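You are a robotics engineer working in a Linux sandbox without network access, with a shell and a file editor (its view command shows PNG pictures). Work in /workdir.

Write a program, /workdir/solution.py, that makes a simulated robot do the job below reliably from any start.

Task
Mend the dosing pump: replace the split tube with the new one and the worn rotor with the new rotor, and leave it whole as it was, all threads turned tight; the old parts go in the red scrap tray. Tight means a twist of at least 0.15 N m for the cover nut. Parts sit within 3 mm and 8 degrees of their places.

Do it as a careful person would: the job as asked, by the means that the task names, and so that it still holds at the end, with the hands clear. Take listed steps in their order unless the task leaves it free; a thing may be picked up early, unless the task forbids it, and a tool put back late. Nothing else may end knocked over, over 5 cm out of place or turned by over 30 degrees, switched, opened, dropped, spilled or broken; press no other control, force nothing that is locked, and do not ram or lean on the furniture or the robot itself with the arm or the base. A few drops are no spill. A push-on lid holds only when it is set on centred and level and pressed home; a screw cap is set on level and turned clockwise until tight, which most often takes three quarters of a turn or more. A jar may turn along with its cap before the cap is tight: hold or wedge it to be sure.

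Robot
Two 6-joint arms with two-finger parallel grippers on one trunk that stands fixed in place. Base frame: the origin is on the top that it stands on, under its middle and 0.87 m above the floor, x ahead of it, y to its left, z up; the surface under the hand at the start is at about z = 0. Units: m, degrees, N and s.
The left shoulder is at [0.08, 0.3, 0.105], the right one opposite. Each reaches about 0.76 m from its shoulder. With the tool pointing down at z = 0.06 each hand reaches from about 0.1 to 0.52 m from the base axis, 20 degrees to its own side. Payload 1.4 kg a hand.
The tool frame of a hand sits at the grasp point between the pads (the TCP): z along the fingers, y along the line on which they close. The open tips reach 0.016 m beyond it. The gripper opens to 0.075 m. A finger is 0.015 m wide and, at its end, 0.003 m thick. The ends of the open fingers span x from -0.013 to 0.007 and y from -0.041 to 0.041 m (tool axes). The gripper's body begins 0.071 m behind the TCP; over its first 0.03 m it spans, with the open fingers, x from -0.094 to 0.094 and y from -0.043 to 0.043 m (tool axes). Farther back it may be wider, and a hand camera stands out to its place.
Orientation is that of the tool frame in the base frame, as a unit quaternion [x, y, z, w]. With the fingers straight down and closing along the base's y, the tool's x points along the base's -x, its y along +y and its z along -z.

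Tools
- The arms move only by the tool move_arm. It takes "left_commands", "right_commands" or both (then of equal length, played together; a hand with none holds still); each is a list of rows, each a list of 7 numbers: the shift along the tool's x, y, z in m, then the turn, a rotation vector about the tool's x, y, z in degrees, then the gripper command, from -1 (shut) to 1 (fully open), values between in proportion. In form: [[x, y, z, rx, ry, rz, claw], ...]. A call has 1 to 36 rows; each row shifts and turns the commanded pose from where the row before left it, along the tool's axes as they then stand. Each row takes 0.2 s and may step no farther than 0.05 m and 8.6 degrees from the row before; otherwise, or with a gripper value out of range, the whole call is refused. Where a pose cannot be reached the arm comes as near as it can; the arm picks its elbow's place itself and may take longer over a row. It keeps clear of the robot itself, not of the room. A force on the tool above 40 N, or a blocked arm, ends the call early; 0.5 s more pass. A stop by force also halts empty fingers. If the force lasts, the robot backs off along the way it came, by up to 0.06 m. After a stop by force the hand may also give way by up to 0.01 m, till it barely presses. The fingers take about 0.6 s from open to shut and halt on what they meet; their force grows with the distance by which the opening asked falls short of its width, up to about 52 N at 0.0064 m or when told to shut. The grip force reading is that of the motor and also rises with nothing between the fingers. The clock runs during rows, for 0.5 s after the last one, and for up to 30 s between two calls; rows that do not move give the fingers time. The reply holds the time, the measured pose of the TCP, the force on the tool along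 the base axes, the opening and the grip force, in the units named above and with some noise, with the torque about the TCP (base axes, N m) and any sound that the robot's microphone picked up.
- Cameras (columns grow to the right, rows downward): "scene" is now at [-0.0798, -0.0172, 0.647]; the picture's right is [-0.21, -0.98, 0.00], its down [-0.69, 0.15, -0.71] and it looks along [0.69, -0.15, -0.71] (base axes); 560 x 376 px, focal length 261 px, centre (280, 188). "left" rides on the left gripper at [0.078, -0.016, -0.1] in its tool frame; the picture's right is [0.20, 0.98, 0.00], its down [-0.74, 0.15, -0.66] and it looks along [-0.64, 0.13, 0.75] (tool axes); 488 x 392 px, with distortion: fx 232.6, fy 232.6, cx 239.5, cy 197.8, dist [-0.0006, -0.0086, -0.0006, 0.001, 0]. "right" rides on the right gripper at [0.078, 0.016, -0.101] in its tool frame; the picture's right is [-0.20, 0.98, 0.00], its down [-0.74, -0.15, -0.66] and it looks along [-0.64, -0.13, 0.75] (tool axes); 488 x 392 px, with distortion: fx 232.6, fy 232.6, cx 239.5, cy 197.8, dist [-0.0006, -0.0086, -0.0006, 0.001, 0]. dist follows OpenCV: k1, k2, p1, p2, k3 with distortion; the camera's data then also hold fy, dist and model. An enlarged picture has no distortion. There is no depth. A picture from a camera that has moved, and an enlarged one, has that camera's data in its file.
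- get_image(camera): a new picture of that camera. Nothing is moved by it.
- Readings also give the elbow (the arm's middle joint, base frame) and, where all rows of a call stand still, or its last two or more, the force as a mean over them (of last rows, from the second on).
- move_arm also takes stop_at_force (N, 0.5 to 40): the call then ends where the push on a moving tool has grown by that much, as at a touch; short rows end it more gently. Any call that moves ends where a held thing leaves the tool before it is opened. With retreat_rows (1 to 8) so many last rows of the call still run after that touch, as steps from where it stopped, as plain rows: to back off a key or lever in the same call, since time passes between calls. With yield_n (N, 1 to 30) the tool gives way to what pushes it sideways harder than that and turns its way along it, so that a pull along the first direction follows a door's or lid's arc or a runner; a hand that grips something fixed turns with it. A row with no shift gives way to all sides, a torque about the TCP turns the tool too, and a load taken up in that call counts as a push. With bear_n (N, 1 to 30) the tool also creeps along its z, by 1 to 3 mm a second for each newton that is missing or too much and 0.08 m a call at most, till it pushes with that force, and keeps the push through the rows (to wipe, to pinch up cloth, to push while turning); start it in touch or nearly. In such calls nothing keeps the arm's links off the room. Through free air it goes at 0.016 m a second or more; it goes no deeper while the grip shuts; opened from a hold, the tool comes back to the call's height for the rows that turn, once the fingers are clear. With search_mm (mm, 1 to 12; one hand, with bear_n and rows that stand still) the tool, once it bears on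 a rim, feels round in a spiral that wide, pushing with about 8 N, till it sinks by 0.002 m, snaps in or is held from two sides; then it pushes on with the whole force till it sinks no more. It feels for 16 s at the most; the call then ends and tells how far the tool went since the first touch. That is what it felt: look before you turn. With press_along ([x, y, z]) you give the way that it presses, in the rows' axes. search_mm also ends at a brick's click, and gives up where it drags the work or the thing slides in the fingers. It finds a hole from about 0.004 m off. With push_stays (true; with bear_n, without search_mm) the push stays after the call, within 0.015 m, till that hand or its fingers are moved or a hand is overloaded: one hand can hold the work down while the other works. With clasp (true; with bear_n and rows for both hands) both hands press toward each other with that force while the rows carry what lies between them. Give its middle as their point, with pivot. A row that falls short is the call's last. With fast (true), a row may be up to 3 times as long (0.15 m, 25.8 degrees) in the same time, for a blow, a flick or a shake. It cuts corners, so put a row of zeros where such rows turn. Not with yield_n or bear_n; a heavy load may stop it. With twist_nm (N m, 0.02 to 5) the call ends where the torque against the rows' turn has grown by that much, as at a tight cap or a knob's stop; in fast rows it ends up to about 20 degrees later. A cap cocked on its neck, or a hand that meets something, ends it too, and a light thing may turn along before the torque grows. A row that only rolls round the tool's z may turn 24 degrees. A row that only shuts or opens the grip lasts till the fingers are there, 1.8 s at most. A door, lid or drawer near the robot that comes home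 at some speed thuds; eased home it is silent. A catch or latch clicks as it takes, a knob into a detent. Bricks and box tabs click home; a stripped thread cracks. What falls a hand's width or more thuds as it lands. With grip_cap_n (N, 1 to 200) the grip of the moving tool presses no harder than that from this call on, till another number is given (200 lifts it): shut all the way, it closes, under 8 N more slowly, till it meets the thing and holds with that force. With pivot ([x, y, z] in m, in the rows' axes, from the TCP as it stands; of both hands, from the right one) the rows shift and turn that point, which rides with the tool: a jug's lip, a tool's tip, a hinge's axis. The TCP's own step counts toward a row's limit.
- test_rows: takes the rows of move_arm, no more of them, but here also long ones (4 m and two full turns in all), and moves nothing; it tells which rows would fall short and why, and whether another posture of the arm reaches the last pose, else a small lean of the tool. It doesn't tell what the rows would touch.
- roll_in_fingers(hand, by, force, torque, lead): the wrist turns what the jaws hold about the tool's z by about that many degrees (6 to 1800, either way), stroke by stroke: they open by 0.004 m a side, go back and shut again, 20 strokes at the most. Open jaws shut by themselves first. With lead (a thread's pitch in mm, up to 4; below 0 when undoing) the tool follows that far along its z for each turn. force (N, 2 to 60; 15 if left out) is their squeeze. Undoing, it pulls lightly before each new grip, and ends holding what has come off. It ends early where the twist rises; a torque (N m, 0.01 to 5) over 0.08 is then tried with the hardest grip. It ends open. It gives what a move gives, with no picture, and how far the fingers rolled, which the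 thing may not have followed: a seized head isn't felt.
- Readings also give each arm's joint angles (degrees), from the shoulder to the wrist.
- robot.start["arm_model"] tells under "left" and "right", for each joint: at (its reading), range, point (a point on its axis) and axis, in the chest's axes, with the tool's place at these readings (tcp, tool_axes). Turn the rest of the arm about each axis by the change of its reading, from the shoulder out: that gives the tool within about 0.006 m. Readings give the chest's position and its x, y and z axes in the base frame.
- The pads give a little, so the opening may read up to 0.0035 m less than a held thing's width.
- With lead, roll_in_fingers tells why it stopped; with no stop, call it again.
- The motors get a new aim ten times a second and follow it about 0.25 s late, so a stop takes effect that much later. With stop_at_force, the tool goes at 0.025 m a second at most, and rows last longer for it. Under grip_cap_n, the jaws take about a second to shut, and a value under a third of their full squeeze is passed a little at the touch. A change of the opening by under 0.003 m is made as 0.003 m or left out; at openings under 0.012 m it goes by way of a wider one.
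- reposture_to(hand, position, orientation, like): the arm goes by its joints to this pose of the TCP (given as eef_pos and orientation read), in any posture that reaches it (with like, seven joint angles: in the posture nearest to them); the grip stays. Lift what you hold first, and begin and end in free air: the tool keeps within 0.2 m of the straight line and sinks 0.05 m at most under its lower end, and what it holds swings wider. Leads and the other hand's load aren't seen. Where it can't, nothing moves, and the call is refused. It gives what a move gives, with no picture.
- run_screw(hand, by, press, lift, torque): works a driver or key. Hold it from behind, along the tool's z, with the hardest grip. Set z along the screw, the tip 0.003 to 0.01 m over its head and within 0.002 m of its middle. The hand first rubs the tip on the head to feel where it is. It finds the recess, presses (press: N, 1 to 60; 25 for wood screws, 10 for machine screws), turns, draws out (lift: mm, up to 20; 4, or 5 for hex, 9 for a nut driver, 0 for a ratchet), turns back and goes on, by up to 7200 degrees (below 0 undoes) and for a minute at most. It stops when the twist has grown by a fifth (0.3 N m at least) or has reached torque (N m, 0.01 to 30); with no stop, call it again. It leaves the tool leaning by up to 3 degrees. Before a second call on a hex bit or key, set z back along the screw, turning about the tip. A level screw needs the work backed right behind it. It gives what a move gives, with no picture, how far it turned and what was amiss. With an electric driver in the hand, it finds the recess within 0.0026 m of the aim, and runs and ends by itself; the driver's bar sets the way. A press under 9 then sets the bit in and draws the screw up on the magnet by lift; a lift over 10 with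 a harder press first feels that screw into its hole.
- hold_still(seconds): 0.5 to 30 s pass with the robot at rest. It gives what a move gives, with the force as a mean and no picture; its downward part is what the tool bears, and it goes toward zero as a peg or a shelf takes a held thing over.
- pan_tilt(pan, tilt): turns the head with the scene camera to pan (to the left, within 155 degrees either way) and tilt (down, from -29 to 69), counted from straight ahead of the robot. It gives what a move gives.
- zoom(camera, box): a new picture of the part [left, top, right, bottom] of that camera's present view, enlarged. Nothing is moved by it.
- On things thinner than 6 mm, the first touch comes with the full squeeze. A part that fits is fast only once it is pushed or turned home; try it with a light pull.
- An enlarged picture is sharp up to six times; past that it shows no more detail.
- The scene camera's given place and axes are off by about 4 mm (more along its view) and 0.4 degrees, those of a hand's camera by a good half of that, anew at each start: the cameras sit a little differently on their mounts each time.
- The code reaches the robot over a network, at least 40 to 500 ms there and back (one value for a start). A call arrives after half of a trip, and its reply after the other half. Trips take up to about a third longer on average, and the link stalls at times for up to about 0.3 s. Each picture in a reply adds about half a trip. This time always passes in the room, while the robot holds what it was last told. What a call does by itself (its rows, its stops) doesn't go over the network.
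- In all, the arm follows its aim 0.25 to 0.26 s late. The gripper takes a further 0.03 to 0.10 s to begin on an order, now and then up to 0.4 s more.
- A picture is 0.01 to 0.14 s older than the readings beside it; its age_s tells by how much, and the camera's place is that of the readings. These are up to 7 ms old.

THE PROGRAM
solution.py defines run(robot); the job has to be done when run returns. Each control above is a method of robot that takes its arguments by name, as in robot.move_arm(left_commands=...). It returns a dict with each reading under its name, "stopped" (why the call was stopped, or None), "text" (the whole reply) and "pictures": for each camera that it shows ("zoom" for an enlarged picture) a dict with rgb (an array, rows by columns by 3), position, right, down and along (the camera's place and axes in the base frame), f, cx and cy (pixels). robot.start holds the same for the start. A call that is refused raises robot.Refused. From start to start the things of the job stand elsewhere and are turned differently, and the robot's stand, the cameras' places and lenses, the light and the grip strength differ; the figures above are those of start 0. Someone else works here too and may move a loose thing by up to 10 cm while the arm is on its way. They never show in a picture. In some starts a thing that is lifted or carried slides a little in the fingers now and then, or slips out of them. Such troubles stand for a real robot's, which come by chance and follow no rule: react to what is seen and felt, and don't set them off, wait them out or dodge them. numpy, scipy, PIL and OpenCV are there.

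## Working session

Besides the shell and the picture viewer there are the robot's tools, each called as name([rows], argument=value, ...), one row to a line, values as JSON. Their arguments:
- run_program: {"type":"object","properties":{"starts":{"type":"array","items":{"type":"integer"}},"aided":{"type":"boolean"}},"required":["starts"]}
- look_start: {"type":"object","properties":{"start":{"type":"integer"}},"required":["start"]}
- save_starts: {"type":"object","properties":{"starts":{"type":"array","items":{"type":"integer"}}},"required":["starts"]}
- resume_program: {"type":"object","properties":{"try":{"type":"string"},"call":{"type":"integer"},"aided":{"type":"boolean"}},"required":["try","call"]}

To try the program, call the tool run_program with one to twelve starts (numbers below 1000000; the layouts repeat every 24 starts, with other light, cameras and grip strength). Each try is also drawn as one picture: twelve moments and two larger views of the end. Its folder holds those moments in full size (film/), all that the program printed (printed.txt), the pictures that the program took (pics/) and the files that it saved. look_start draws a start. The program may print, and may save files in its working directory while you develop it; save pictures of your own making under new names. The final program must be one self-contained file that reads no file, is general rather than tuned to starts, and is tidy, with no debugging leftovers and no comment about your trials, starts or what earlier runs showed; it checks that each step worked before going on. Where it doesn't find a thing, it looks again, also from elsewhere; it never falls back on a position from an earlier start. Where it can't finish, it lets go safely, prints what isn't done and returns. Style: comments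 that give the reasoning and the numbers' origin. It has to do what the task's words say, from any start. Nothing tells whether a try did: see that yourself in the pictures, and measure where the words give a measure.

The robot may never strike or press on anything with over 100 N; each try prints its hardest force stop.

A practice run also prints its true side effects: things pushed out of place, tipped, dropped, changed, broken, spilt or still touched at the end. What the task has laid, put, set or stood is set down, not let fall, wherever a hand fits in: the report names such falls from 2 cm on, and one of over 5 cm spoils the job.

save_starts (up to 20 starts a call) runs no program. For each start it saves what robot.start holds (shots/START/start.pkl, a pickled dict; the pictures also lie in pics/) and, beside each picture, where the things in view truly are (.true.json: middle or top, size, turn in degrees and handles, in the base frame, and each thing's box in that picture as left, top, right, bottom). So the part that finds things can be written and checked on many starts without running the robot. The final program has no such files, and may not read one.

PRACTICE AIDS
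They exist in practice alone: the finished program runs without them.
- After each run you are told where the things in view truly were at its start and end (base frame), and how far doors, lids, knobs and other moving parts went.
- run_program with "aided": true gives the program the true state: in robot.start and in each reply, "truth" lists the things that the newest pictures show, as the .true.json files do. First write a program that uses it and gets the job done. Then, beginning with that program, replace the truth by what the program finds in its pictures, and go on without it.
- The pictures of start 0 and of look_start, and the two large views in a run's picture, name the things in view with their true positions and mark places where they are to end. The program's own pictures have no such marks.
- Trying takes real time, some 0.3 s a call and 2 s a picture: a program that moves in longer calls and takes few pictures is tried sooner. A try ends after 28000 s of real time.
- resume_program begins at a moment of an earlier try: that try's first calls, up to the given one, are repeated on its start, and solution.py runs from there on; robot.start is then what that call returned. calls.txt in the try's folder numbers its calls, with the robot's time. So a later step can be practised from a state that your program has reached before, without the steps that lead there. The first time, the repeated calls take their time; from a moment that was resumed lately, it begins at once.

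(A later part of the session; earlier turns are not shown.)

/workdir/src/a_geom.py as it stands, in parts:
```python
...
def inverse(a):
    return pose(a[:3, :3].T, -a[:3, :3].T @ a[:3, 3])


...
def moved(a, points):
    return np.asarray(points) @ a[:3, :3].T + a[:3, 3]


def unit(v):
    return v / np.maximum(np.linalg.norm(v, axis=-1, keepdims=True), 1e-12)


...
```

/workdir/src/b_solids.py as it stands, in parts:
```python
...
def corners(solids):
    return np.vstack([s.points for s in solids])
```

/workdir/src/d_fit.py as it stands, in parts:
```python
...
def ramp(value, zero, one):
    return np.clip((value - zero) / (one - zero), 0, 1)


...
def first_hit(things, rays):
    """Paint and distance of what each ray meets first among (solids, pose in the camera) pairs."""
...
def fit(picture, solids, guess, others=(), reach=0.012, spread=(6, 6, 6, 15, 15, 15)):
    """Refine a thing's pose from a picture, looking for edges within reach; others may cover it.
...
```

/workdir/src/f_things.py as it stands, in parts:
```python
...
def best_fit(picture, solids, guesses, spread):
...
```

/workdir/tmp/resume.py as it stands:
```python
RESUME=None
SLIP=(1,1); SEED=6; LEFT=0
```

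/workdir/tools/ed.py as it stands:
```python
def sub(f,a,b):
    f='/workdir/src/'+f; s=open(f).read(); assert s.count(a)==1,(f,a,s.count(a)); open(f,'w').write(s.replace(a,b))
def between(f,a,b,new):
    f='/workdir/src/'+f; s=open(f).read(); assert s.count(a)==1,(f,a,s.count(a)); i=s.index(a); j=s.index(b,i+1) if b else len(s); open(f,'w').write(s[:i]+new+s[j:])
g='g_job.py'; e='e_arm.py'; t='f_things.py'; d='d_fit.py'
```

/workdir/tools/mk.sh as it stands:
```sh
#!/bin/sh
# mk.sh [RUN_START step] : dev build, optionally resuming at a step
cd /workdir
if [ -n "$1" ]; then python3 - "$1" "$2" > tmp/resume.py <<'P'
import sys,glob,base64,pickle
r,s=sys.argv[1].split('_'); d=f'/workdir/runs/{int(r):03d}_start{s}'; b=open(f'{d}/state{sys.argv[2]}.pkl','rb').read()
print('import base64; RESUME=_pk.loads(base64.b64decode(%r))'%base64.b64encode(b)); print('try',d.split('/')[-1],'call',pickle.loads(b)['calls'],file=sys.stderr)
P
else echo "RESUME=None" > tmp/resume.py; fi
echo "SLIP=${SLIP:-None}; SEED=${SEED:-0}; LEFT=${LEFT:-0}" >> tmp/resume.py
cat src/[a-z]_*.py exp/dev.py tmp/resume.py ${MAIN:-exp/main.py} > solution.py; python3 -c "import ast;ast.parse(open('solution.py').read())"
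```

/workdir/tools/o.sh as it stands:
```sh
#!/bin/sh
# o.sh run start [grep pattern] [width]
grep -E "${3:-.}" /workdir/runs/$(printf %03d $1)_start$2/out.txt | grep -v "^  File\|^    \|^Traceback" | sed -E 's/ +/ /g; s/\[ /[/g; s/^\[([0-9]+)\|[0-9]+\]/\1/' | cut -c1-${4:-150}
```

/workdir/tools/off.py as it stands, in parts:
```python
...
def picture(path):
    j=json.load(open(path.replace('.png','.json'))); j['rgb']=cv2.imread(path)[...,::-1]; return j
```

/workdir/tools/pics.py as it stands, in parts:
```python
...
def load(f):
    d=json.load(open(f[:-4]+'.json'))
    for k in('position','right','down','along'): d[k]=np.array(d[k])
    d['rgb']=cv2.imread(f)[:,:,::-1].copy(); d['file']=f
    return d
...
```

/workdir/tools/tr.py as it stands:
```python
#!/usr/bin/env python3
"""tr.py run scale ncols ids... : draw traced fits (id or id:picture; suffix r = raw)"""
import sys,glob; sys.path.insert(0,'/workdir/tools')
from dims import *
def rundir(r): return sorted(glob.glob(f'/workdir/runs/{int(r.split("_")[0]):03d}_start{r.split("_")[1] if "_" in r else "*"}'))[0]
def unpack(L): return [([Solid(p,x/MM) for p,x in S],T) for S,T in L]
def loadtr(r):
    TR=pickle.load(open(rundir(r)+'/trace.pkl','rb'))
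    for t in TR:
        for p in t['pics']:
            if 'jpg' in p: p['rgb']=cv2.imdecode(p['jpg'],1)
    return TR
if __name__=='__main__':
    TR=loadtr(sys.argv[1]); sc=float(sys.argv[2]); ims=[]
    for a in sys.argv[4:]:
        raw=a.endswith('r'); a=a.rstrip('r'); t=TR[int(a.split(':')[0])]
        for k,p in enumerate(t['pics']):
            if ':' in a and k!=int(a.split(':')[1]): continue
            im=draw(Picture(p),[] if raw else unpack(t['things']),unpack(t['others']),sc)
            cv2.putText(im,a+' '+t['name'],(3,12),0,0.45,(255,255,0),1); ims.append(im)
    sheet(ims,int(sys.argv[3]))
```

```bash
cd /workdir/tools; python3 - <<'E'
from ed import *
between(t,'def best_fit(','def identify','''def best_fit(picture, solids, guesses, spread):
    """The best fit from any of these guesses. What the fingers hide for the most part counts less."""
    best = (None, 0.0)
    for guess in guesses:
        place, share = fit(picture, solids, guess, reach=0.015, spread=spread)
        rays = unit(moved(inverse(picture.camera) @ place, corners(solids)[::5]))
        share *= ramp(np.mean(first_hit(picture.blind, rays)[0] == ''), 0.3, 0.7)
        best = max(best, (place, share), key=lambda one: one[1])
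        if best[1] > 0.75:
            break
    return best


''')
E
cd ..; SLIP="(0.12,1)" SEED=11 tools/mk.sh
```

```text
(no output)
```

run_program(starts=[192,193,194,195,196,197,198,199,200,201,202,203], aided=true)

```text
start 192: the program ran to its end; ended at 849 s after 623 calls; force stops 0; side effects: none; picture: runs/036_start192/film.png
truly, at the start (base frame, m): dosing pump middle [0.334, -0.061, 0.051], turned -63.0 degrees; new tube middle [0.363, 0.189, 0.021], turned -17.0 degrees; new rotor middle [0.267, 0.274, 0.016], turned -123.0 degrees; pump cover middle [0.344, -0.056, 0.069], turned -63.0 degrees; cover nut middle [0.34, -0.058, 0.1], turned -63.0 degrees; split tube middle [0.325, -0.066, 0.063], turned -63.0 degrees; worn rotor middle [0.34, -0.058, 0.058], turned -63.0 degrees; red scrap tray top [0.435, -0.29, 0.004], turned -107.0 degrees; scrap tray middle [0.435, -0.29, 0.016], turned -107.0 degrees; spares tray middle [0.347, 0.194, 0.006], turned -91.0 degrees; pump leaflet middle [0.772, 0.038, 0.133], turned -103.0 degrees
truly, at the end (base frame, m): dosing pump middle [0.333, -0.061, 0.051], turned -64.0 degrees; new tube middle [0.323, -0.066, 0.063], turned -64.0 degrees; new rotor middle [0.339, -0.058, 0.058], turned 116.0 degrees; pump cover middle [0.343, -0.056, 0.069], turned -65.0 degrees; cover nut middle [0.338, -0.058, 0.1], turned 102.0 degrees; split tube middle [0.404, -0.284, 0.021], turned 70.0 degrees; worn rotor middle [0.493, -0.309, 0.016], turned 70.0 degrees; red scrap tray top [0.435, -0.29, 0.004], turned -107.0 degrees; scrap tray middle [0.435, -0.29, 0.016], turned -107.0 degrees; spares tray middle [0.347, 0.194, 0.006], turned -91.0 degrees
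The pump is mended, and the old parts are in the scrap tray.

start 193: the program ran to its end; ended at 879 s after 658 calls; force stops 0; side effects: none; picture: runs/036_start193/film.png
truly, at the start (base frame, m): dosing pump middle [0.364, -0.018, 0.051], turned -105.0 degrees; new tube middle [0.391, 0.214, 0.021], turned 144.0 degrees; new rotor middle [0.268, 0.255, 0.016], turned -53.0 degrees; pump cover middle [0.374, -0.02, 0.069], turned -105.0 degrees; cover nut middle [0.37, -0.019, 0.1], turned -105.0 degrees; split tube middle [0.354, -0.015, 0.063], turned -105.0 degrees; worn rotor middle [0.37, -0.019, 0.058], turned -105.0 degrees; red scrap tray top [0.399, -0.257, 0.004], turned -88.0 degrees; scrap tray middle [0.399, -0.257, 0.016], turned -88.0 degrees; spares tray middle [0.381, 0.252, 0.006], turned -97.0 degrees; pump leaflet middle [0.753, 0.066, 0.133], turned -108.0 degrees
truly, at the end (base frame, m): dosing pump middle [0.364, -0.018, 0.051], turned -105.0 degrees; new tube middle [0.356, -0.013, 0.069], turned -104.0 degrees; new rotor middle [0.37, -0.019, 0.058], turned -106.0 degrees; pump cover middle [0.375, -0.02, 0.069], turned -104.0 degrees; cover nut middle [0.37, -0.019, 0.1], turned 166.0 degrees; split tube middle [0.369, -0.261, 0.021], turned 108.0 degrees; worn rotor middle [0.46, -0.258, 0.016], turned 107.0 degrees; red scrap tray top [0.399, -0.257, 0.004], turned -88.0 degrees; spares tray middle [0.381, 0.252, 0.006], turned -97.0 degrees; scrap tray middle [0.399, -0.257, 0.016], turned -88.0 degrees
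The pump is mended, and the old parts are in the scrap tray.

start 194: the program ran to its end; ended at 719 s after 534 calls; force stops 0; side effects: none; picture: runs/036_start194/film.png
truly, at the start (base frame, m): dosing pump middle [0.311, -0.075, 0.051], turned -60.0 degrees; new tube middle [0.297, 0.185, 0.021], turned 11.0 degrees; new rotor middle [0.393, 0.165, 0.016], turned 39.0 degrees; pump cover middle [0.32, -0.069, 0.069], turned -60.0 degrees; cover nut middle [0.316, -0.072, 0.1], turned -60.0 degrees; split tube middle [0.302, -0.08, 0.063], turned -60.0 degrees; worn rotor middle [0.316, -0.072, 0.058], turned -60.0 degrees; red scrap tray top [0.468, -0.304, 0.004], turned -83.0 degrees; scrap tray middle [0.468, -0.304, 0.016], turned -83.0 degrees; spares tray middle [0.334, 0.211, 0.006], turned -94.0 degrees; pump leaflet middle [0.782, -0.102, 0.133], turned -78.0 degrees
truly, at the end (base frame, m): dosing pump middle [0.311, -0.074, 0.051], turned -60.0 degrees; new tube middle [0.303, -0.08, 0.063], turned -61.0 degrees; new rotor middle [0.316, -0.071, 0.058], turned -60.0 degrees; pump cover middle [0.32, -0.07, 0.069], turned -61.0 degrees; cover nut middle [0.317, -0.071, 0.1], turned -97.0 degrees; split tube middle [0.501, -0.302, 0.021], turned -83.0 degrees; worn rotor middle [0.411, -0.313, 0.016], turned 97.0 degrees; red scrap tray top [0.469, -0.304, 0.004], turned -83.0 degrees; spares tray middle [0.334, 0.211, 0.006], turned -94.0 degrees; scrap tray middle [0.469, -0.304, 0.016], turned -83.0 degrees
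The pump is mended, and the old parts are in the scrap tray.

start 195: the program ran to its end; ended at 1328 s after 781 calls; force stops 0; side effects: none; picture: runs/036_start195/film.png
truly, at the start (base frame, m): dosing pump middle [0.364, -0.062, 0.051], turned -93.0 degrees; new tube middle [0.391, 0.171, 0.021], turned 32.0 degrees; new rotor middle [0.422, 0.291, 0.016], turned 155.0 degrees; pump cover middle [0.374, -0.063, 0.069], turned -93.0 degrees; cover nut middle [0.37, -0.063, 0.1], turned -93.0 degrees; split tube middle [0.353, -0.062, 0.063], turned -93.0 degrees; worn rotor middle [0.37, -0.063, 0.058], turned -93.0 degrees; red scrap tray top [0.436, -0.287, 0.004], turned -88.0 degrees; scrap tray middle [0.436, -0.287, 0.016], turned -88.0 degrees; spares tray middle [0.346, 0.201, 0.006], turned -98.0 degrees; pump leaflet middle [0.698, 0.022, 0.133], turned -95.0 degrees
truly, at the end (base frame, m): dosing pump middle [0.364, -0.062, 0.051], turned -93.0 degrees; new tube middle [0.353, -0.062, 0.063], turned -94.0 degrees; new rotor middle [0.37, -0.063, 0.058], turned -94.0 degrees; pump cover middle [0.374, -0.063, 0.069], turned -94.0 degrees; cover nut middle [0.37, -0.063, 0.1], turned 170.0 degrees; split tube middle [0.425, -0.289, 0.021], turned -1.0 degrees; worn rotor middle [0.496, -0.285, 0.014], turned -76.0 degrees; red scrap tray top [0.437, -0.287, 0.004], turned -88.0 degrees; scrap tray middle [0.437, -0.287, 0.016], turned -88.0 degrees; spares tray middle [0.348, 0.2, 0.006], turned -98.0 degrees
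The pump is mended, and the old parts are in the scrap tray.

start 196: the program ran to its end; ended at 1128 s after 782 calls; force stops 0; side effects: none; picture: runs/036_start196/film.png
truly, at the start (base frame, m): dosing pump middle [0.275, -0.027, 0.051], turned -119.0 degrees; new tube middle [0.376, 0.24, 0.021], turned 33.0 degrees; new rotor middle [0.282, 0.341, 0.016], turned 8.0 degrees; pump cover middle [0.284, -0.033, 0.069], turned -119.0 degrees; cover nut middle [0.28, -0.03, 0.1], turned -119.0 degrees; split tube middle [0.266, -0.022, 0.063], turned -119.0 degrees; worn rotor middle [0.28, -0.03, 0.058], turned -119.0 degrees; red scrap tray top [0.389, -0.263, 0.004], turned -79.0 degrees; scrap tray middle [0.389, -0.263, 0.016], turned -79.0 degrees; spares tray middle [0.31, 0.241, 0.006], turned -81.0 degrees; pump leaflet middle [0.756, -0.059, 0.133], turned -72.0 degrees
truly, at the end (base frame, m): dosing pump middle [0.28, -0.034, 0.051], turned -114.0 degrees; new tube middle [0.27, -0.03, 0.063], turned -114.0 degrees; new rotor middle [0.285, -0.036, 0.058], turned -114.0 degrees; pump cover middle [0.289, -0.037, 0.069], turned -114.0 degrees; cover nut middle [0.285, -0.036, 0.1], turned -125.0 degrees; split tube middle [0.374, -0.273, 0.021], turned -167.0 degrees; worn rotor middle [0.447, -0.253, 0.016], turned 103.0 degrees; red scrap tray top [0.389, -0.266, 0.004], turned -78.0 degrees; spares tray middle [0.31, 0.241, 0.006], turned -81.0 degrees; scrap tray middle [0.389, -0.266, 0.016], turned -78.0 degrees
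The pump is mended, and the old parts are in the scrap tray.

start 197: the program ran to its end; ended at 779 s after 267 calls; force stops 0; side effects: none; picture: runs/036_start197/film.png
truly, at the start (base frame, m): dosing pump middle [0.222, -0.012, 0.051], turned -112.0 degrees; new tube middle [0.429, 0.31, 0.021], turned -176.0 degrees; new rotor middle [0.27, 0.202, 0.016], turned -55.0 degrees; pump cover middle [0.232, -0.016, 0.069], turned -112.0 degrees; cover nut middle [0.228, -0.014, 0.1], turned -112.0 degrees; split tube middle [0.213, -0.008, 0.063], turned -112.0 degrees; worn rotor middle [0.228, -0.014, 0.058], turned -112.0 degrees; red scrap tray top [0.486, -0.152, 0.004], turned -67.0 degrees; spares tray middle [0.335, 0.248, 0.006], turned -90.0 degrees; scrap tray middle [0.486, -0.152, 0.016], turned -67.0 degrees; pump leaflet middle [0.748, 0.1, 0.133], turned -94.0 degrees
truly, at the end (base frame, m): dosing pump middle [0.222, -0.012, 0.051], turned -112.0 degrees; new tube middle [0.3, -0.062, 0.043], turned -41.0 degrees; new rotor middle [0.27, 0.202, 0.016], turned -55.0 degrees; pump cover middle [0.324, -0.268, 0.023], turned -112.0 degrees; cover nut middle [0.248, -0.193, 0.009], turned 64.0 degrees; split tube middle [0.515, -0.142, 0.021], turned -59.0 degrees; worn rotor middle [0.428, -0.179, 0.016], turned 121.0 degrees; red scrap tray top [0.486, -0.152, 0.004], turned -67.0 degrees; spares tray middle [0.335, 0.248, 0.006], turned -90.0 degrees; scrap tray middle [0.486, -0.152, 0.016], turned -67.0 degrees
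Stopped: the new tube is not to be found. Not done: fit the new tube, fit the new rotor, put the cover on, put the nut on, tighten the nut.

start 198: the program ran to its end; ended at 845 s after 570 calls; force stops 0; side effects: none; picture: runs/036_start198/film.png
truly, at the start (base frame, m): dosing pump middle [0.311, -0.062, 0.051], turned -87.0 degrees; new tube middle [0.331, 0.256, 0.021], turned -89.0 degrees; new rotor middle [0.331, 0.173, 0.016], turned -143.0 degrees; pump cover middle [0.322, -0.061, 0.069], turned -87.0 degrees; cover nut middle [0.317, -0.061, 0.1], turned -87.0 degrees; split tube middle [0.301, -0.062, 0.063], turned -87.0 degrees; worn rotor middle [0.317, -0.061, 0.058], turned -87.0 degrees; red scrap tray top [0.455, -0.285, 0.004], turned -102.0 degrees; scrap tray middle [0.455, -0.285, 0.016], turned -102.0 degrees; spares tray middle [0.298, 0.193, 0.006], turned -89.0 degrees; pump leaflet middle [0.723, 0.034, 0.133], turned -89.0 degrees
truly, at the end (base frame, m): dosing pump middle [0.304, -0.057, 0.051], turned -93.0 degrees; new tube middle [0.295, -0.057, 0.063], turned -93.0 degrees; new rotor middle [0.311, -0.057, 0.058], turned 88.0 degrees; pump cover middle [0.315, -0.057, 0.069], turned -93.0 degrees; cover nut middle [0.31, -0.057, 0.1], turned 152.0 degrees; split tube middle [0.427, -0.283, 0.021], turned 80.0 degrees; worn rotor middle [0.512, -0.302, 0.016], turned 81.0 degrees; red scrap tray top [0.455, -0.285, 0.004], turned -102.0 degrees; scrap tray middle [0.455, -0.285, 0.016], turned -102.0 degrees; spares tray middle [0.298, 0.193, 0.006], turned -89.0 degrees
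The pump is mended, and the old parts are in the scrap tray.

start 199: the program ran to its end; ended at 822 s after 565 calls; force stops 0; side effects: none; picture: runs/036_start199/film.png
truly, at the start (base frame, m): dosing pump middle [0.224, -0.065, 0.051], turned -55.0 degrees; new tube middle [0.399, 0.257, 0.021], turned 65.0 degrees; new rotor middle [0.286, 0.168, 0.016], turned -136.0 degrees; pump cover middle [0.233, -0.059, 0.069], turned -55.0 degrees; cover nut middle [0.229, -0.062, 0.1], turned -55.0 degrees; split tube middle [0.216, -0.071, 0.063], turned -55.0 degrees; worn rotor middle [0.229, -0.062, 0.058], turned -55.0 degrees; red scrap tray top [0.415, -0.283, 0.004], turned -94.0 degrees; scrap tray middle [0.415, -0.283, 0.016], turned -94.0 degrees; spares tray middle [0.368, 0.212, 0.006], turned -91.0 degrees; pump leaflet middle [0.669, -0.135, 0.133], turned -89.0 degrees
truly, at the end (base frame, m): dosing pump middle [0.224, -0.065, 0.051], turned -55.0 degrees; new tube middle [0.215, -0.071, 0.063], turned -54.0 degrees; new rotor middle [0.229, -0.061, 0.058], turned 125.0 degrees; pump cover middle [0.232, -0.058, 0.069], turned -54.0 degrees; cover nut middle [0.229, -0.061, 0.1], turned -75.0 degrees; split tube middle [0.386, -0.282, 0.021], turned 92.0 degrees; worn rotor middle [0.475, -0.284, 0.016], turned 92.0 degrees; red scrap tray top [0.415, -0.283, 0.004], turned -94.0 degrees; spares tray middle [0.368, 0.212, 0.006], turned -91.0 degrees; scrap tray middle [0.415, -0.283, 0.016], turned -94.0 degrees
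The pump is mended, and the old parts are in the scrap tray.

start 200: the program ran to its end; ended at 695 s after 551 calls; force stops 0; side effects: none; picture: runs/036_start200/film.png
truly, at the start (base frame, m): dosing pump middle [0.279, -0.047, 0.051], turned -79.0 degrees; new tube middle [0.417, 0.203, 0.021], turned -135.0 degrees; new rotor middle [0.291, 0.249, 0.016], turned -109.0 degrees; pump cover middle [0.289, -0.045, 0.069], turned -79.0 degrees; cover nut middle [0.285, -0.046, 0.1], turned -79.0 degrees; split tube middle [0.269, -0.049, 0.063], turned -79.0 degrees; worn rotor middle [0.285, -0.046, 0.058], turned -79.0 degrees; red scrap tray top [0.432, -0.296, 0.004], turned -91.0 degrees; scrap tray middle [0.432, -0.296, 0.016], turned -91.0 degrees; spares tray middle [0.358, 0.22, 0.006], turned -91.0 degrees; pump leaflet middle [0.7, 0.027, 0.133], turned -96.0 degrees
truly, at the end (base frame, m): dosing pump middle [0.276, -0.046, 0.051], turned -81.0 degrees; new tube middle [0.266, -0.048, 0.063], turned -81.0 degrees; new rotor middle [0.282, -0.045, 0.058], turned 99.0 degrees; pump cover middle [0.286, -0.045, 0.069], turned -81.0 degrees; cover nut middle [0.282, -0.045, 0.1], turned 149.0 degrees; split tube middle [0.401, -0.294, 0.021], turned 100.0 degrees; worn rotor middle [0.491, -0.3, 0.016], turned 100.0 degrees; red scrap tray top [0.432, -0.296, 0.004], turned -91.0 degrees; scrap tray middle [0.432, -0.296, 0.016], turned -91.0 degrees; spares tray middle [0.358, 0.22, 0.006], turned -91.0 degrees
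The pump is mended, and the old parts are in the scrap tray.

start 201: the program ran to its end; ended at 993 s after 673 calls; force stops 0; side effects: none; picture: runs/036_start201/film.png
truly, at the start (base frame, m): dosing pump middle [0.224, 0.004, 0.051], turned -106.0 degrees; new tube middle [0.359, 0.225, 0.021], turned -13.0 degrees; new rotor middle [0.252, 0.258, 0.016], turned 68.0 degrees; pump cover middle [0.234, 0.001, 0.069], turned -106.0 degrees; cover nut middle [0.229, 0.002, 0.1], turned -106.0 degrees; split tube middle [0.214, 0.007, 0.063], turned -106.0 degrees; worn rotor middle [0.229, 0.002, 0.058], turned -106.0 degrees; red scrap tray top [0.355, -0.255, 0.004], turned -96.0 degrees; spares tray middle [0.369, 0.257, 0.006], turned -93.0 degrees; scrap tray middle [0.355, -0.255, 0.016], turned -96.0 degrees; pump leaflet middle [0.749, 0.041, 0.133], turned -69.0 degrees
truly, at the end (base frame, m): dosing pump middle [0.224, 0.004, 0.051], turned -106.0 degrees; new tube middle [0.214, 0.007, 0.063], turned -106.0 degrees; new rotor middle [0.23, 0.002, 0.058], turned -107.0 degrees; pump cover middle [0.234, 0.001, 0.069], turned -106.0 degrees; cover nut middle [0.249, -0.027, 0.092], turned 151.0 degrees; split tube middle [0.325, -0.249, 0.021], turned 97.0 degrees; worn rotor middle [0.416, -0.262, 0.016], turned 97.0 degrees; red scrap tray top [0.355, -0.255, 0.004], turned -96.0 degrees; spares tray middle [0.369, 0.257, 0.006], turned -93.0 degrees; scrap tray middle [0.355, -0.255, 0.016], turned -96.0 degrees
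Stopped: it went wrong again and again. Not done: put the nut on, tighten the nut.

start 202: the program ran to its end; ended at 977 s after 759 calls; force stops 0; side effects: none; picture: runs/036_start202/film.png
truly, at the start (base frame, m): dosing pump middle [0.391, -0.026, 0.051], turned -70.0 degrees; new tube middle [0.349, 0.217, 0.021], turned 57.0 degrees; new rotor middle [0.477, 0.201, 0.016], turned 110.0 degrees; pump cover middle [0.401, -0.022, 0.069], turned -70.0 degrees; cover nut middle [0.396, -0.023, 0.1], turned -70.0 degrees; split tube middle [0.381, -0.029, 0.063], turned -70.0 degrees; worn rotor middle [0.396, -0.023, 0.058], turned -70.0 degrees; red scrap tray top [0.345, -0.255, 0.004], turned -79.0 degrees; spares tray middle [0.378, 0.231, 0.006], turned -84.0 degrees; scrap tray middle [0.345, -0.255, 0.016], turned -79.0 degrees; pump leaflet middle [0.717, 0.068, 0.133], turned -101.0 degrees
truly, at the end (base frame, m): dosing pump middle [0.391, -0.025, 0.051], turned -70.0 degrees; new tube middle [0.381, -0.029, 0.063], turned -69.0 degrees; new rotor middle [0.397, -0.024, 0.058], turned 111.0 degrees; pump cover middle [0.401, -0.022, 0.069], turned -70.0 degrees; cover nut middle [0.397, -0.023, 0.1], turned -77.0 degrees; split tube middle [0.314, -0.263, 0.021], turned 81.0 degrees; worn rotor middle [0.407, -0.244, 0.016], turned 91.0 degrees; red scrap tray top [0.345, -0.255, 0.004], turned -79.0 degrees; scrap tray middle [0.345, -0.255, 0.016], turned -79.0 degrees; spares tray middle [0.378, 0.231, 0.006], turned -84.0 degrees
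The pump is mended, and the old parts are in the scrap tray.

start 203: the program ran to its end; ended at 785 s after 612 calls; force stops 0; side effects: none; picture: runs/036_start203/film.png
truly, at the start (base frame, m): dosing pump middle [0.278, -0.076, 0.051], turned -86.0 degrees; new tube middle [0.469, 0.175, 0.021], turned -163.0 degrees; new rotor middle [0.385, 0.299, 0.016], turned -13.0 degrees; pump cover middle [0.288, -0.075, 0.069], turned -86.0 degrees; cover nut middle [0.284, -0.075, 0.1], turned -86.0 degrees; split tube middle [0.267, -0.077, 0.063], turned -86.0 degrees; worn rotor middle [0.284, -0.075, 0.058], turned -86.0 degrees; red scrap tray top [0.353, -0.316, 0.004], turned -96.0 degrees; scrap tray middle [0.353, -0.316, 0.016], turned -96.0 degrees; spares tray middle [0.376, 0.196, 0.006], turned -89.0 degrees; pump leaflet middle [0.714, 0.038, 0.133], turned -102.0 degrees
truly, at the end (base frame, m): dosing pump middle [0.277, -0.075, 0.051], turned -86.0 degrees; new tube middle [0.268, -0.075, 0.063], turned -86.0 degrees; new rotor middle [0.284, -0.074, 0.058], turned -87.0 degrees; pump cover middle [0.288, -0.074, 0.069], turned -85.0 degrees; cover nut middle [0.283, -0.075, 0.1], turned -89.0 degrees; split tube middle [0.323, -0.315, 0.021], turned 87.0 degrees; worn rotor middle [0.414, -0.323, 0.016], turned 89.0 degrees; red scrap tray top [0.353, -0.316, 0.004], turned -96.0 degrees; scrap tray middle [0.353, -0.316, 0.016], turned -96.0 degrees; spares tray middle [0.376, 0.196, 0.006], turned -89.0 degrees
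The pump is mended, and the old parts are in the scrap tray.
```

```bash
cd /workdir; for s in 193 197 201; do echo "== $s"; tools/o.sh 36 $s "plan|MISSED|STEP|CRASH|INJECT|seated|LOST|CAUGHT" 190 | sed -n '/STEP 5/,$p' | head -40; done
```

```text
== 193
391 === STEP 5 fit the new tube after call 276
397 plan new tube left -180 0 0 0.011 [408.2 202.8 0. 0. 0. 174. ] False
441 plan new tube left 90 10 12 0.026 [368.5 -25.9 51.1 0.3 -0. -105.3] True
493 seated new tube 0.9036 [0.3 -0.2 0.2 -0.1 -0.3 -0.1] ([0.355, -0.016, 0.063], -105.0, 0) ([0.364, -0.018, 0.051], -105.0, 0)
493 === STEP 6 fit the new rotor after call 363
493 plan new rotor left -180 18 18 0.02 [368.5 -25.9 51.1 -0. -0.3 74.7] True
547 seated new rotor 0.7384 [0.6 0.6 0. -0.3 -0.1 -0.6] ([0.37, -0.019, 0.058], -106.0, 0) ([0.364, -0.018, 0.051], -105.0, 0)
547 === STEP 7 put the cover on after call 419
547 plan pump cover right -250 24 24 0.038 [368.5 -25.9 51.1 0.3 -0. -105.3] True
620 seated pump cover 0.8592 [0.1 -0. -0. 0.4 -0.1 0.5] ([0.375, -0.021, 0.069], -104.0, 0) ([0.364, -0.018, 0.051], -105.0, 0)
620 === STEP 8 put the nut on after call 490
620 plan cover nut right 36 23 24 0.029 [368.3 -26.1 96.1 0.3 -0.1 -65.3] True
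686 === STEP 9 tighten the nut after call 547
870 seated cover nut 0.8718 [0.2 -0.6 -0. 0.3 0.5 -0.8] ([0.37, -0.019, 0.1], 166.0, 0) ([0.364, -0.018, 0.051], -105.0, 0)
== 197
316 === STEP 5 fit the new tube after call 211
316 plan new tube left 90 0 0 0.026 [236.2 -13.4 46.9 -0.1 -0.1 -112. ] True
351 INJECT new tube 14 18
357 LOST new tube ([0.3, -0.062, 0.043], -41.0, 63)
357 MISSED new tube check_load < carry < lower_in < insert < move < put_in ([0.3, -0.062, 0.043], -41.0, 63)
698 CRASH find:1014 < attempt:1509 < run:1589 Trouble('the new tube is not to be found')
== 201
294 === STEP 5 fit the new tube after call 216
294 plan new tube left 0 0 0 0.011 [231. 11.5 44.8 -0.1 0.1 -105.9] True
316 LOST new tube ([0.363, 0.223, 0.021], -17.0, 0)
316 MISSED new tube check_load < carry < lower_in < insert < move < put_in ([0.363, 0.223, 0.021], -17.0, 0)
321 plan new tube left 0 0 0 0.011 [231. 11.5 44.8 -0.1 0.1 -105.9] True
343 INJECT new tube 9 16
347 LOST new tube ([0.319, 0.106, 0.04], -64.0, 19)
347 MISSED new tube check_load < carry < lower_in < insert < move < put_in ([0.319, 0.106, 0.04], -64.0, 19)
353 plan new tube left 0 19 0 0.011 [231. 11.5 44.8 -0.1 0.1 -105.9] True
408 seated new tube 0.9169 [-0.5 0.1 0.1 0.2 -0. 0.2] ([0.214, 0.007, 0.063], -106.0, 0) ([0.224, 0.004, 0.051], -106.0, 0)
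408 === STEP 6 fit the new rotor after call 324
408 plan new rotor left 0 6 6 0.02 [231. 11.5 44.8 -0.1 0.1 -105.9] True
515 seated new rotor 0.8596 [-0.2 0.2 0. 0.6 -0.1 -0.3] ([0.23, 0.002, 0.058], -107.0, 0) ([0.224, 0.004, 0.051], -106.0, 0)
515 === STEP 7 put the cover on after call 422
515 plan pump cover right -230 10 12 0.038 [231. 11.5 44.8 -0.1 0.1 -105.9] True
541 INJECT pump cover 5 8
544 LOST pump cover ([0.391, -0.033, 0.023], -106.0, 0)
544 MISSED pump cover check_load < take < move < put_in ([0.391, -0.033, 0.023], -106.0, 0)
552 plan pump cover right -230 12 12 0.038 [231. 11.5 44.8 -0.1 0.1 -105.9] True
631 seated pump cover 0.9219 [0.3 0. 0.1 0.5 -0.3 -0.1] ([0.234, 0.001, 0.069], -106.0, 0) ([0.224, 0.004, 0.051], -106.0, 0)
631 === STEP 8 put the nut on after call 523
631 plan cover nut right 54 3 4 0.029 [231.1 11.5 89.8 -0.1 0.1 -105.9] True
653 INJECT cover nut 26 30
661 LOST cover nut ([0.249, -0.027, 0.092], 151.0, 30)
661 MISSED cover nut check_load < carry < lower_in < start_thread < <lambda> < move ([0.249, -0.027, 0.092], 151.0, 30)
668 plan cover nut right -72 30 44 0.029 [328.9 -98.4 6.3 23. 15.2 64.8] True
694 MISSED cover nut sight < reach_round < move < set_upright ([0.249, -0.027, 0.092], 151.0, 30)
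700 plan cover nut right -72 29 43 0.029 [328.8 -98.6 6.3 22.4 15.9 65.8] True
727 MISSED cover nut sight < reach_round < move < set_upright ([0.249, -0.027, 0.092], 151.0, 30)
733 plan cover nut right -72 30 44 0.029 [323.9 -103.5 6.2 22.6 15. 66.7] True
760 MISSED cover nut sight < reach_round < move < set_upright ([0.249, -0.027, 0.092], 151.0, 30)
766 plan cover nut right -72 29 44 0.029 [328.8 -98.6 6.3 22.5 15.7 65.8] True
791 MISSED cover nut sight < reach_round < move < set_upright ([0.249, -0.027, 0.092], 151.0, 30)
796 plan cover nut right -72 30 44 0.029 [328.9 -98.4 6.3 23. 15.3 64.8] True
822 MISSED cover nut sight < reach_round < move < set_upright ([0.249, -0.027, 0.092], 151.0, 30)
828 plan cover nut right -72 29 44 0.029 [328.9 -98.5 6.3 22.8 15.5 65.2] True
856 MISSED cover nut sight < reach_round < move < set_upright ([0.249, -0.027, 0.092], 151.0, 30)
861 plan cover nut right -72 30 45 0.029 [332.9 -95.2 7.4 24.8 24.8 93.3] True
880 MISSED cover nut sight < reach_round < move < set_upright ([0.249, -0.027, 0.092], 151.0, 30)
887 plan cover nut right -72 29 44 0.029 [328.8 -98.5 6.3 22.7 15.6 65.9] True
```

```bash
cd /workdir/tools; cat > q24.py <<'E'
import pickle,sys,glob
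d=glob.glob('/workdir/runs/'+sys.argv[1])[0]; I=pickle.load(open(d+'/log.pkl','rb')); last=None; t=0
for i,(n,k,r) in enumerate(I):
    t=r.get('time',t)
    for x in r.get('truth',[]):
        if x['name']==sys.argv[2]:
            v=(x['centre'],x['yaw'],x['tilt'])
            if v!=last and t>float(sys.argv[3]): print(i,round(t),v)
            last=v
E
python3 q24.py 036_start193 "new tube" 480 | head -30; ./o.sh 36 193 . 160 | sed -n '/STEP 6/,/STEP 8/p' | head -90
```

```text
346 480 ([0.354, -0.014, 0.074], -105.0, 0)
349 482 ([0.355, -0.015, 0.074], -105.0, 0)
350 483 ([0.355, -0.016, 0.074], -105.0, 0)
352 485 ([0.355, -0.016, 0.072], -105.0, 0)
353 485 ([0.355, -0.016, 0.071], -105.0, 0)
354 486 ([0.355, -0.016, 0.068], -105.0, 0)
355 487 ([0.355, -0.016, 0.067], -105.0, 0)
356 488 ([0.355, -0.016, 0.065], -105.0, 0)
357 489 ([0.355, -0.016, 0.064], -105.0, 0)
358 490 ([0.355, -0.016, 0.063], -105.0, 0)
507 639 ([0.355, -0.015, 0.063], -105.0, 1)
510 643 ([0.356, -0.012, 0.069], -104.0, 10)
606 787 ([0.356, -0.013, 0.069], -104.0, 10)
493 === STEP 6 fit the new rotor after call 363
493 plan new rotor left -180 18 18 0.02 [368.5 -25.9 51.1 -0. -0.3 74.7] True
499 #65 look 0.85
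499 sight new rotor 0.8477 [2.6 5.8 3.6 1.1 -1.2 0.1]
503 #66 look 0.84
503 sight new rotor 0.8358 [-0.7 -0.4 -0.2 -0.3 -0.2 0. ]
506 #67 look 0.84
506 sight new rotor 0.8424 [-0.5 -0.3 -0.1 0.2 -0.1 -0.1]
509 lifted new rotor -0.0023 0.0195 ([0.267, 0.253, 0.059], -54.0, 0)
514 #68 look 0.92
514 pump 0.9208 [-2.7 -5.2 0.1 -1.7 -0.2 -0.3]
514 #69 look 0.93
514 load new rotor 0.9293 [-0.1 -0.1 0. -0.3 0.1 -0. ]
514 line up 0.0569 [-3.4 -3.4 57.1 -2.2 -0.1 0.4]
518 #70 look 0.92
518 pump 0.9221 [-1.7 0.2 -0.6 -0.2 0.2 0. ]
518 #71 look 0.93
518 load new rotor 0.9256 [-0. -0. -0. -0. -0. 0.]
518 line up 0.0569 [-0.2 0.5 57.8 -0.2 -0.2 -0.2]
522 #72 look 0.88
522 pump 0.8757 [0.9 -0. 0.8 0.1 0.1 0.1]
522 #73 look 0.97
522 load new rotor 0.9745 [0.1 0. 0.1 0. -0. -0.1]
522 line up 0.027 [1.7 -0.7 23.6 0.4 -0.2 -0.2]
527 #74 look 0.89
527 pump 0.8879 [0.1 -0.6 -0.6 -0.1 0.1 -0.2]
527 #75 look 0.95
527 load new rotor 0.9533 [-0.1 -0. -0.1 -0. 0. 0. ]
527 line up 0.027 [0.1 0.5 28.6 0.1 0.2 0. ]
532 sink 0 [-0.9 0.2 24.2 0.1 0.1 -0.3] [0.35 0.84]
533 sink 0 [-0. 0.1 22.4 0.1 0.1 -0.3] [0.42 0.8 ]
534 sink 0 [-0.7 0.1 21. -0.1 0.2 -0.3] [0.69 1.35]
535 sink 0 [0.2 0.7 17.5 0.1 0. -0.2] [1.27 1.02]
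536 sink 0 [-0. 0.3 14.1 0.1 0. -0.2] [1.56 0.99]
536 sink 0 [0. -0.1 12.1 -0. 0.1 -0.2] [1.46 0.97]
537 sink 0 [0. -0.2 11.1 -0. 0.1 -0.2] [1.28 0.96]
538 sink 0 [-0.3 -0.2 9.9 -0. 0.1 -0.2] [1.19 1.24]
539 sink 0 [-0.2 -0.1 8.6 -0.1 -0. -0.2] [1.21 1.44]
540 sink 0 [-0.1 0.6 5.6 0.2 0. -0.3] [1.74 1.43]
541 sink 0 [-0.4 0.1 3.7 0. 0. -0.3] [1.88 1.84]
541 sink 0 [-0.9 0.3 1.4 -0.1 -0.1 -0.5] [2.42 2.65]
541 sunk 0.0 0
547 #76 look 0.83
547 pump 0.8319 [-0.7 0.5 -0.5 0. -0.2 0.1]
547 #77 look 0.74
547 seated new rotor 0.7384 [0.6 0.6 0. -0.3 -0.1 -0.6] ([0.37, -0.019, 0.058], -106.0, 0) ([0.364, -0.018, 0.051], -105.0, 0)
547 === STEP 7 put the cover on after call 419
547 plan pump cover right -250 24 24 0.038 [368.5 -25.9 51.1 0.3 -0. -105.3] True
561 #78 look 0.76
561 sight pump cover 0.7587 [-0.6 1.3 -4.8 -0.4 0.1 -1.9]
564 #79 look 0.7
564 sight pump cover 0.7017 [0.7 -1.5 1. 0.6 -0.7 1. ]
568 #80 look 0.67
568 #81 look 0.67
568 sight pump cover 0.6734 [-1. -0.2 -0.6 -0.7 0.4 -0.8]
577 lifted pump cover -0.0011 0.0363 ([0.533, -0.114, 0.064], -105.0, 0)
580 #82 look 0.81
580 pump 0.8143 [0.2 1.3 -4.4 0.3 -0.1 -0.3]
580 #83 look 0.75
580 load pump cover 0.7509 [0.7 -0.8 0.7 1.2 -0.1 -0.7]
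580 line up 0.0569 [2.5 -1.6 60.8 0.9 -0.3 -0.5]
585 #84 look 0.81
585 pump 0.8137 [0.2 0.5 0.1 -0.3 0.1 -0.1]
585 #85 look 0.75
585 load pump cover 0.7539 [0. -0. -0. 0. -0.1 -0.1]
585 line up 0.0569 [-0.4 -1.2 55.6 0.1 -0.2 0.3]
591 #86 look 0.75
591 pump 0.7539 [-0.1 -0.6 -0.3 -0. -0.1 -0. ]
591 #87 look 0.77
591 load pump cover 0.7715 [0. -0. 0. -0. -0. 0.]
591 line up 0.034 [0.7 2.2 33.1 0.1 -0.4 -0. ]
596 #88 look 0.73
596 pump 0.7324 [-1.2 -1.3 -0.2 0.1 0.1 0.1]
596 #89 look 0.77
596 load pump cover 0.7727 [-0.1 0.2 0.2 0.3 0.2 0.2]
596 line up 0.034 [0.3 1.4 35.2 0.6 0.4 0. ]
602 sink 0 [0.5 0. 26.3 -0.2 -0.3 -0. ] [-0.12 0.36]
602 sink 0 [-0.6 -0.9 19.9 -0.1 -0.2 0.2] [0.48 -0.56]
602 sunk 0.018 0
602 #90 look 0.75
602 pump 0.754 [-0.2 -0.5 0.1 -0. 0.1 0.2]
602 #91 look 0.79
602 load pump cover 0.7921 [0.1 -0.1 -0.3 -0.3 -0.2 -0.1]
602 line up 0.018 [-0.4 -0.6 19.6 -0.4 -0.5 -0.1]
607 sink 0 [-1. 0.8 16.8 0.2 0.3 -0.1] [-0.74 -0.56]
608 sink 0 [0.5 -0.5 13.2 0. 0.3 0. ] [-0.08 -0.02]
609 sink 0 [-0.4 0.7 11.6 0.2 0.4 -0.1] [-0.6 0.13]
610 sink 0 [-0.1 0.8 10.2 0.2 0.4 -0.1] [-1.11 0.59]
610 sink 0 [-0.6 -0.7 9.1 0.1 0.4 0. ] [-0.42 0.15]
611 sink 0 [-0.2 -0.5 6.9 0.1 0.4 0. ] [0.17 0.11]
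```

```bash
cd /workdir/tools; ./o.sh 36 193 . 160 | sed -n '/STEP 8/,/STEP 9/p' | head -40; python3 - <<'E'
import pickle,numpy as np
I=pickle.load(open('/workdir/runs/036_start193/log.pkl','rb'))
for i in range(500,514):
    n,k,r=I[i]
    tr={x['name']:(x['centre'],x['yaw'],x['tilt']) for x in r.get('truth',[])}
    print(i,n,r.get('time'),r.get('right_eef_pos'),r.get('right_ft_force'),r.get('right_elbow'),r.get('right_width'),len(k.get('right_commands',[])),tr.get('new tube'),tr.get('cover nut'))
E
ls ../runs/036_start193/pics | awk -F_ '$1>495 && $1<520' | grep png | tr '\n' ' '
```

```text
620 === STEP 8 put the nut on after call 490
620 plan cover nut right 36 23 24 0.029 [368.3 -26.1 96.1 0.3 -0.1 -65.3] True
627 #94 look 0.91
627 sight cover nut 0.9091 [2.8 1. 5.8 -0.1 -2.2 -1.6]
631 #95 look 0.86
631 sight cover nut 0.8625 [-0.5 -0.5 1.1 -0.1 0.4 -1.5]
635 #96 look 0.77
635 sight cover nut 0.7677 [-1.9 -1.5 0.5 -0. 0.4 -1.8]
643 lifted cover nut -0.0024 0.0279 ([0.321, -0.135, 0.052], 35.0, 2)
643 first turn 88
650 #97 look 0.66
650 #98 look 0.65
650 pump 0.6631 [-3.3 -3.4 0.3 -0.4 -0. 0.3]
650 #99 look 0.94
650 load cover nut 0.9355 [1.2 0.9 -0.5 0.4 -0.1 -0. ]
650 line up 0.017 [0.5 -2.2 11.9 0. -0.6 -0.4]
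657 #100 look 0.64
657 #101 look 0.64
657 pump 0.6387 [0.4 0.7 0.2 0. 0. -0. ]
657 #102 look 0.94
657 load cover nut 0.9367 [0.1 0.1 -0.1 0.1 -0. -0. ]
657 line up 0.017 [0.1 1.6 16.3 -0. 0.1 0.1]
662 #103 look 0.63
662 #104 look 0.66
662 pump 0.6318 [0.8 1. 0.1 -0. -0. -0.2]
662 #105 look 0.94
662 load cover nut 0.9367 [-0. -0. 0. 0. -0. -0.]
662 line up 0.017 [0.4 1.5 16.8 -0. 0. 0.1]
669 #106 look 0.64
669 #107 look 0.65
669 pump 0.6374 [-0.9 -1.3 -0.5 -0. 0.1 0.2]
669 #108 look 0.93
669 load cover nut 0.9264 [0. 0. -0. 0. -0. -0.]
669 line up 0.017 [-0.8 -2. 16.8 -0.1 0.1 -0.3]
676 sink 0 [0.1 0.5 14.7 0. 0. 0. ] [0.28 -0.47]
677 sink 0 [-0.2 -0.1 11.6 0. 0.3 0.1] [0.26 -0.33]
678 sink 0 [-0.3 -0.1 6.7 0. 0.3 0.1] [0.35 -0.08]
678 sunk 0.006 0
682 pull 0.0011 0.0279 ([0.37, -0.019, 0.106], 114.0, 0) ([0.364, -0.018, 0.051], -105.0, 0)
686 === STEP 9 tighten the nut after call 547
501_zoom.png 502_zoom.png 508_zoom.png 509_zoom.png 516_zoom.png 517_zoom.png Traceback (most recent call last):
  File "<stdin>", line 5, in <module>
KeyError: 'centre'
```

```bash
cd /workdir/tools; python3 - <<'E'
import pickle,numpy as np
I=pickle.load(open('/workdir/runs/036_start193/log.pkl','rb'))
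for i in range(496,514):
    n,k,r=I[i]
    tr={x['name']:(x['centre'],x['yaw'],x['tilt']) for x in r.get('truth',[]) if 'centre' in x}
    print(i,n,r.get('time'),r.get('right_eef_pos'),r.get('right_orientation'),r.get('right_ft_force'),r.get('right_width'),len(k.get('right_commands',[])),tr.get('new tube'),tr.get('cover nut'))
E
python3 tr.py 36_193 0.8 3 96r 97r 97; cat ../runs/036_start193/calls.txt | sed -n 505,510p
```

```text
496 move_arm 630.1 [0.3166, -0.1514, 0.0359] [0.558, 0.794, -0.174, 0.166] [-0.6, 0.0, -0.2] 0.0492 1 ([0.355, -0.016, 0.063], -105.0, 0) ([0.315, -0.14, 0.009], 38.0, 0)
497 move_arm 631.0 [0.3181, -0.1503, 0.0378] [0.558, 0.794, -0.173, 0.166] [-0.8, -0.3, 0.1] 0.0492 1 ([0.355, -0.016, 0.063], -105.0, 0) ([0.315, -0.14, 0.009], 38.0, 0)
498 move_arm 631.8 [0.3186, -0.151, 0.0374] [0.56, 0.793, -0.174, 0.165] [-1.3, -0.5, -0.9] 0.0492 1 ([0.355, -0.016, 0.063], -105.0, 0) ([0.315, -0.14, 0.009], 38.0, 0)
499 zoom None None None None None 0 ([0.355, -0.016, 0.063], -105.0, 0) ([0.315, -0.14, 0.009], 38.0, 0)
500 move_arm 633.3 [0.317, -0.1506, 0.0228] [0.567, 0.789, -0.171, 0.163] [-0.2, 0.1, 0.3] 0.0492 2 ([0.355, -0.016, 0.063], -105.0, 0) ([0.315, -0.14, 0.009], 38.0, 0)
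501 move_arm 634.1 [0.3161, -0.1502, 0.0196] [0.569, 0.788, -0.172, 0.159] [-0.9, -0.4, 0.7] 0.0492 1 ([0.355, -0.016, 0.063], -105.0, 0) ([0.315, -0.14, 0.009], 38.0, 0)
502 move_arm 634.9 [0.317, -0.1505, 0.02] [0.57, 0.788, -0.172, 0.158] [-0.2, -1.3, -0.4] 0.0492 1 ([0.355, -0.016, 0.063], -105.0, 0) ([0.315, -0.14, 0.009], 38.0, 0)
503 move_arm 635.8 [0.3159, -0.1499, 0.0202] [0.57, 0.787, -0.173, 0.161] [-1.3, -1.0, 0.3] 0.0492 1 ([0.355, -0.016, 0.063], -105.0, 0) ([0.315, -0.14, 0.009], 38.0, 0)
504 zoom None None None None None 0 ([0.355, -0.016, 0.063], -105.0, 0) ([0.315, -0.14, 0.009], 38.0, 0)
505 move_arm 637.1 [0.3138, -0.15, 0.0211] [0.578, 0.781, -0.178, 0.157] [-0.8, -0.4, 1.7] 0.0492 1 ([0.355, -0.016, 0.063], -105.0, 0) ([0.315, -0.14, 0.009], 38.0, 0)
506 move_arm 638.0 [0.3143, -0.1508, 0.0205] [0.582, 0.779, -0.176, 0.156] [-2.3, -1.3, -1.2] 0.0492 1 ([0.355, -0.016, 0.063], -105.0, 0) ([0.315, -0.14, 0.009], 38.0, 0)
507 move_arm 638.9 [0.3143, -0.1487, 0.0217] [0.579, 0.78, -0.176, 0.157] [-0.2, 1.1, -0.4] 0.0492 1 ([0.355, -0.015, 0.063], -105.0, 1) ([0.315, -0.14, 0.009], 38.0, 0)
508 move_arm 639.7 [0.3155, -0.149, 0.0215] [0.58, 0.779, -0.175, 0.159] [-2.4, -1.2, 0.0] 0.0492 1 ([0.355, -0.015, 0.063], -105.0, 1) ([0.315, -0.14, 0.009], 38.0, 0)
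509 move_arm 640.7 [0.3156, -0.1487, 0.0215] [0.58, 0.779, -0.174, 0.16] [-2.3, -0.5, -0.1] 0.0279 1 ([0.355, -0.015, 0.063], -105.0, 1) ([0.313, -0.141, 0.009], 36.0, 0)
510 move_arm 643.0 [0.3222, -0.1441, 0.064] [0.591, 0.774, -0.158, 0.166] [0.2, -0.2, 0.1] 0.0279 8 ([0.356, -0.012, 0.069], -104.0, 10) ([0.321, -0.135, 0.052], 35.0, 2)
511 move_arm 649.4 [0.377, -0.0418, 0.1221] [-0.655, 0.735, 0.128, 0.12] [-3.8, -1.3, -2.0] 0.0279 26 ([0.356, -0.012, 0.069], -104.0, 10) ([0.373, -0.025, 0.116], -165.0, 0)
512 move_arm 650.3 [0.3757, -0.0359, 0.1184] [-0.658, 0.732, 0.133, 0.12] [1.1, 0.1, -0.1] 0.0279 1 ([0.356, -0.012, 0.069], -104.0, 10) ([0.372, -0.021, 0.112], -165.0, 0)
513 zoom None None None None None 0 ([0.356, -0.012, 0.069], -104.0, 10) ([0.372, -0.021, 0.112], -165.0, 0)
505 637.1 s move_arm
506 638.0 s move_arm
507 638.9 s move_arm
508 639.7 s move_arm
509 640.7 s move_arm
510 643.0 s move_arm
```

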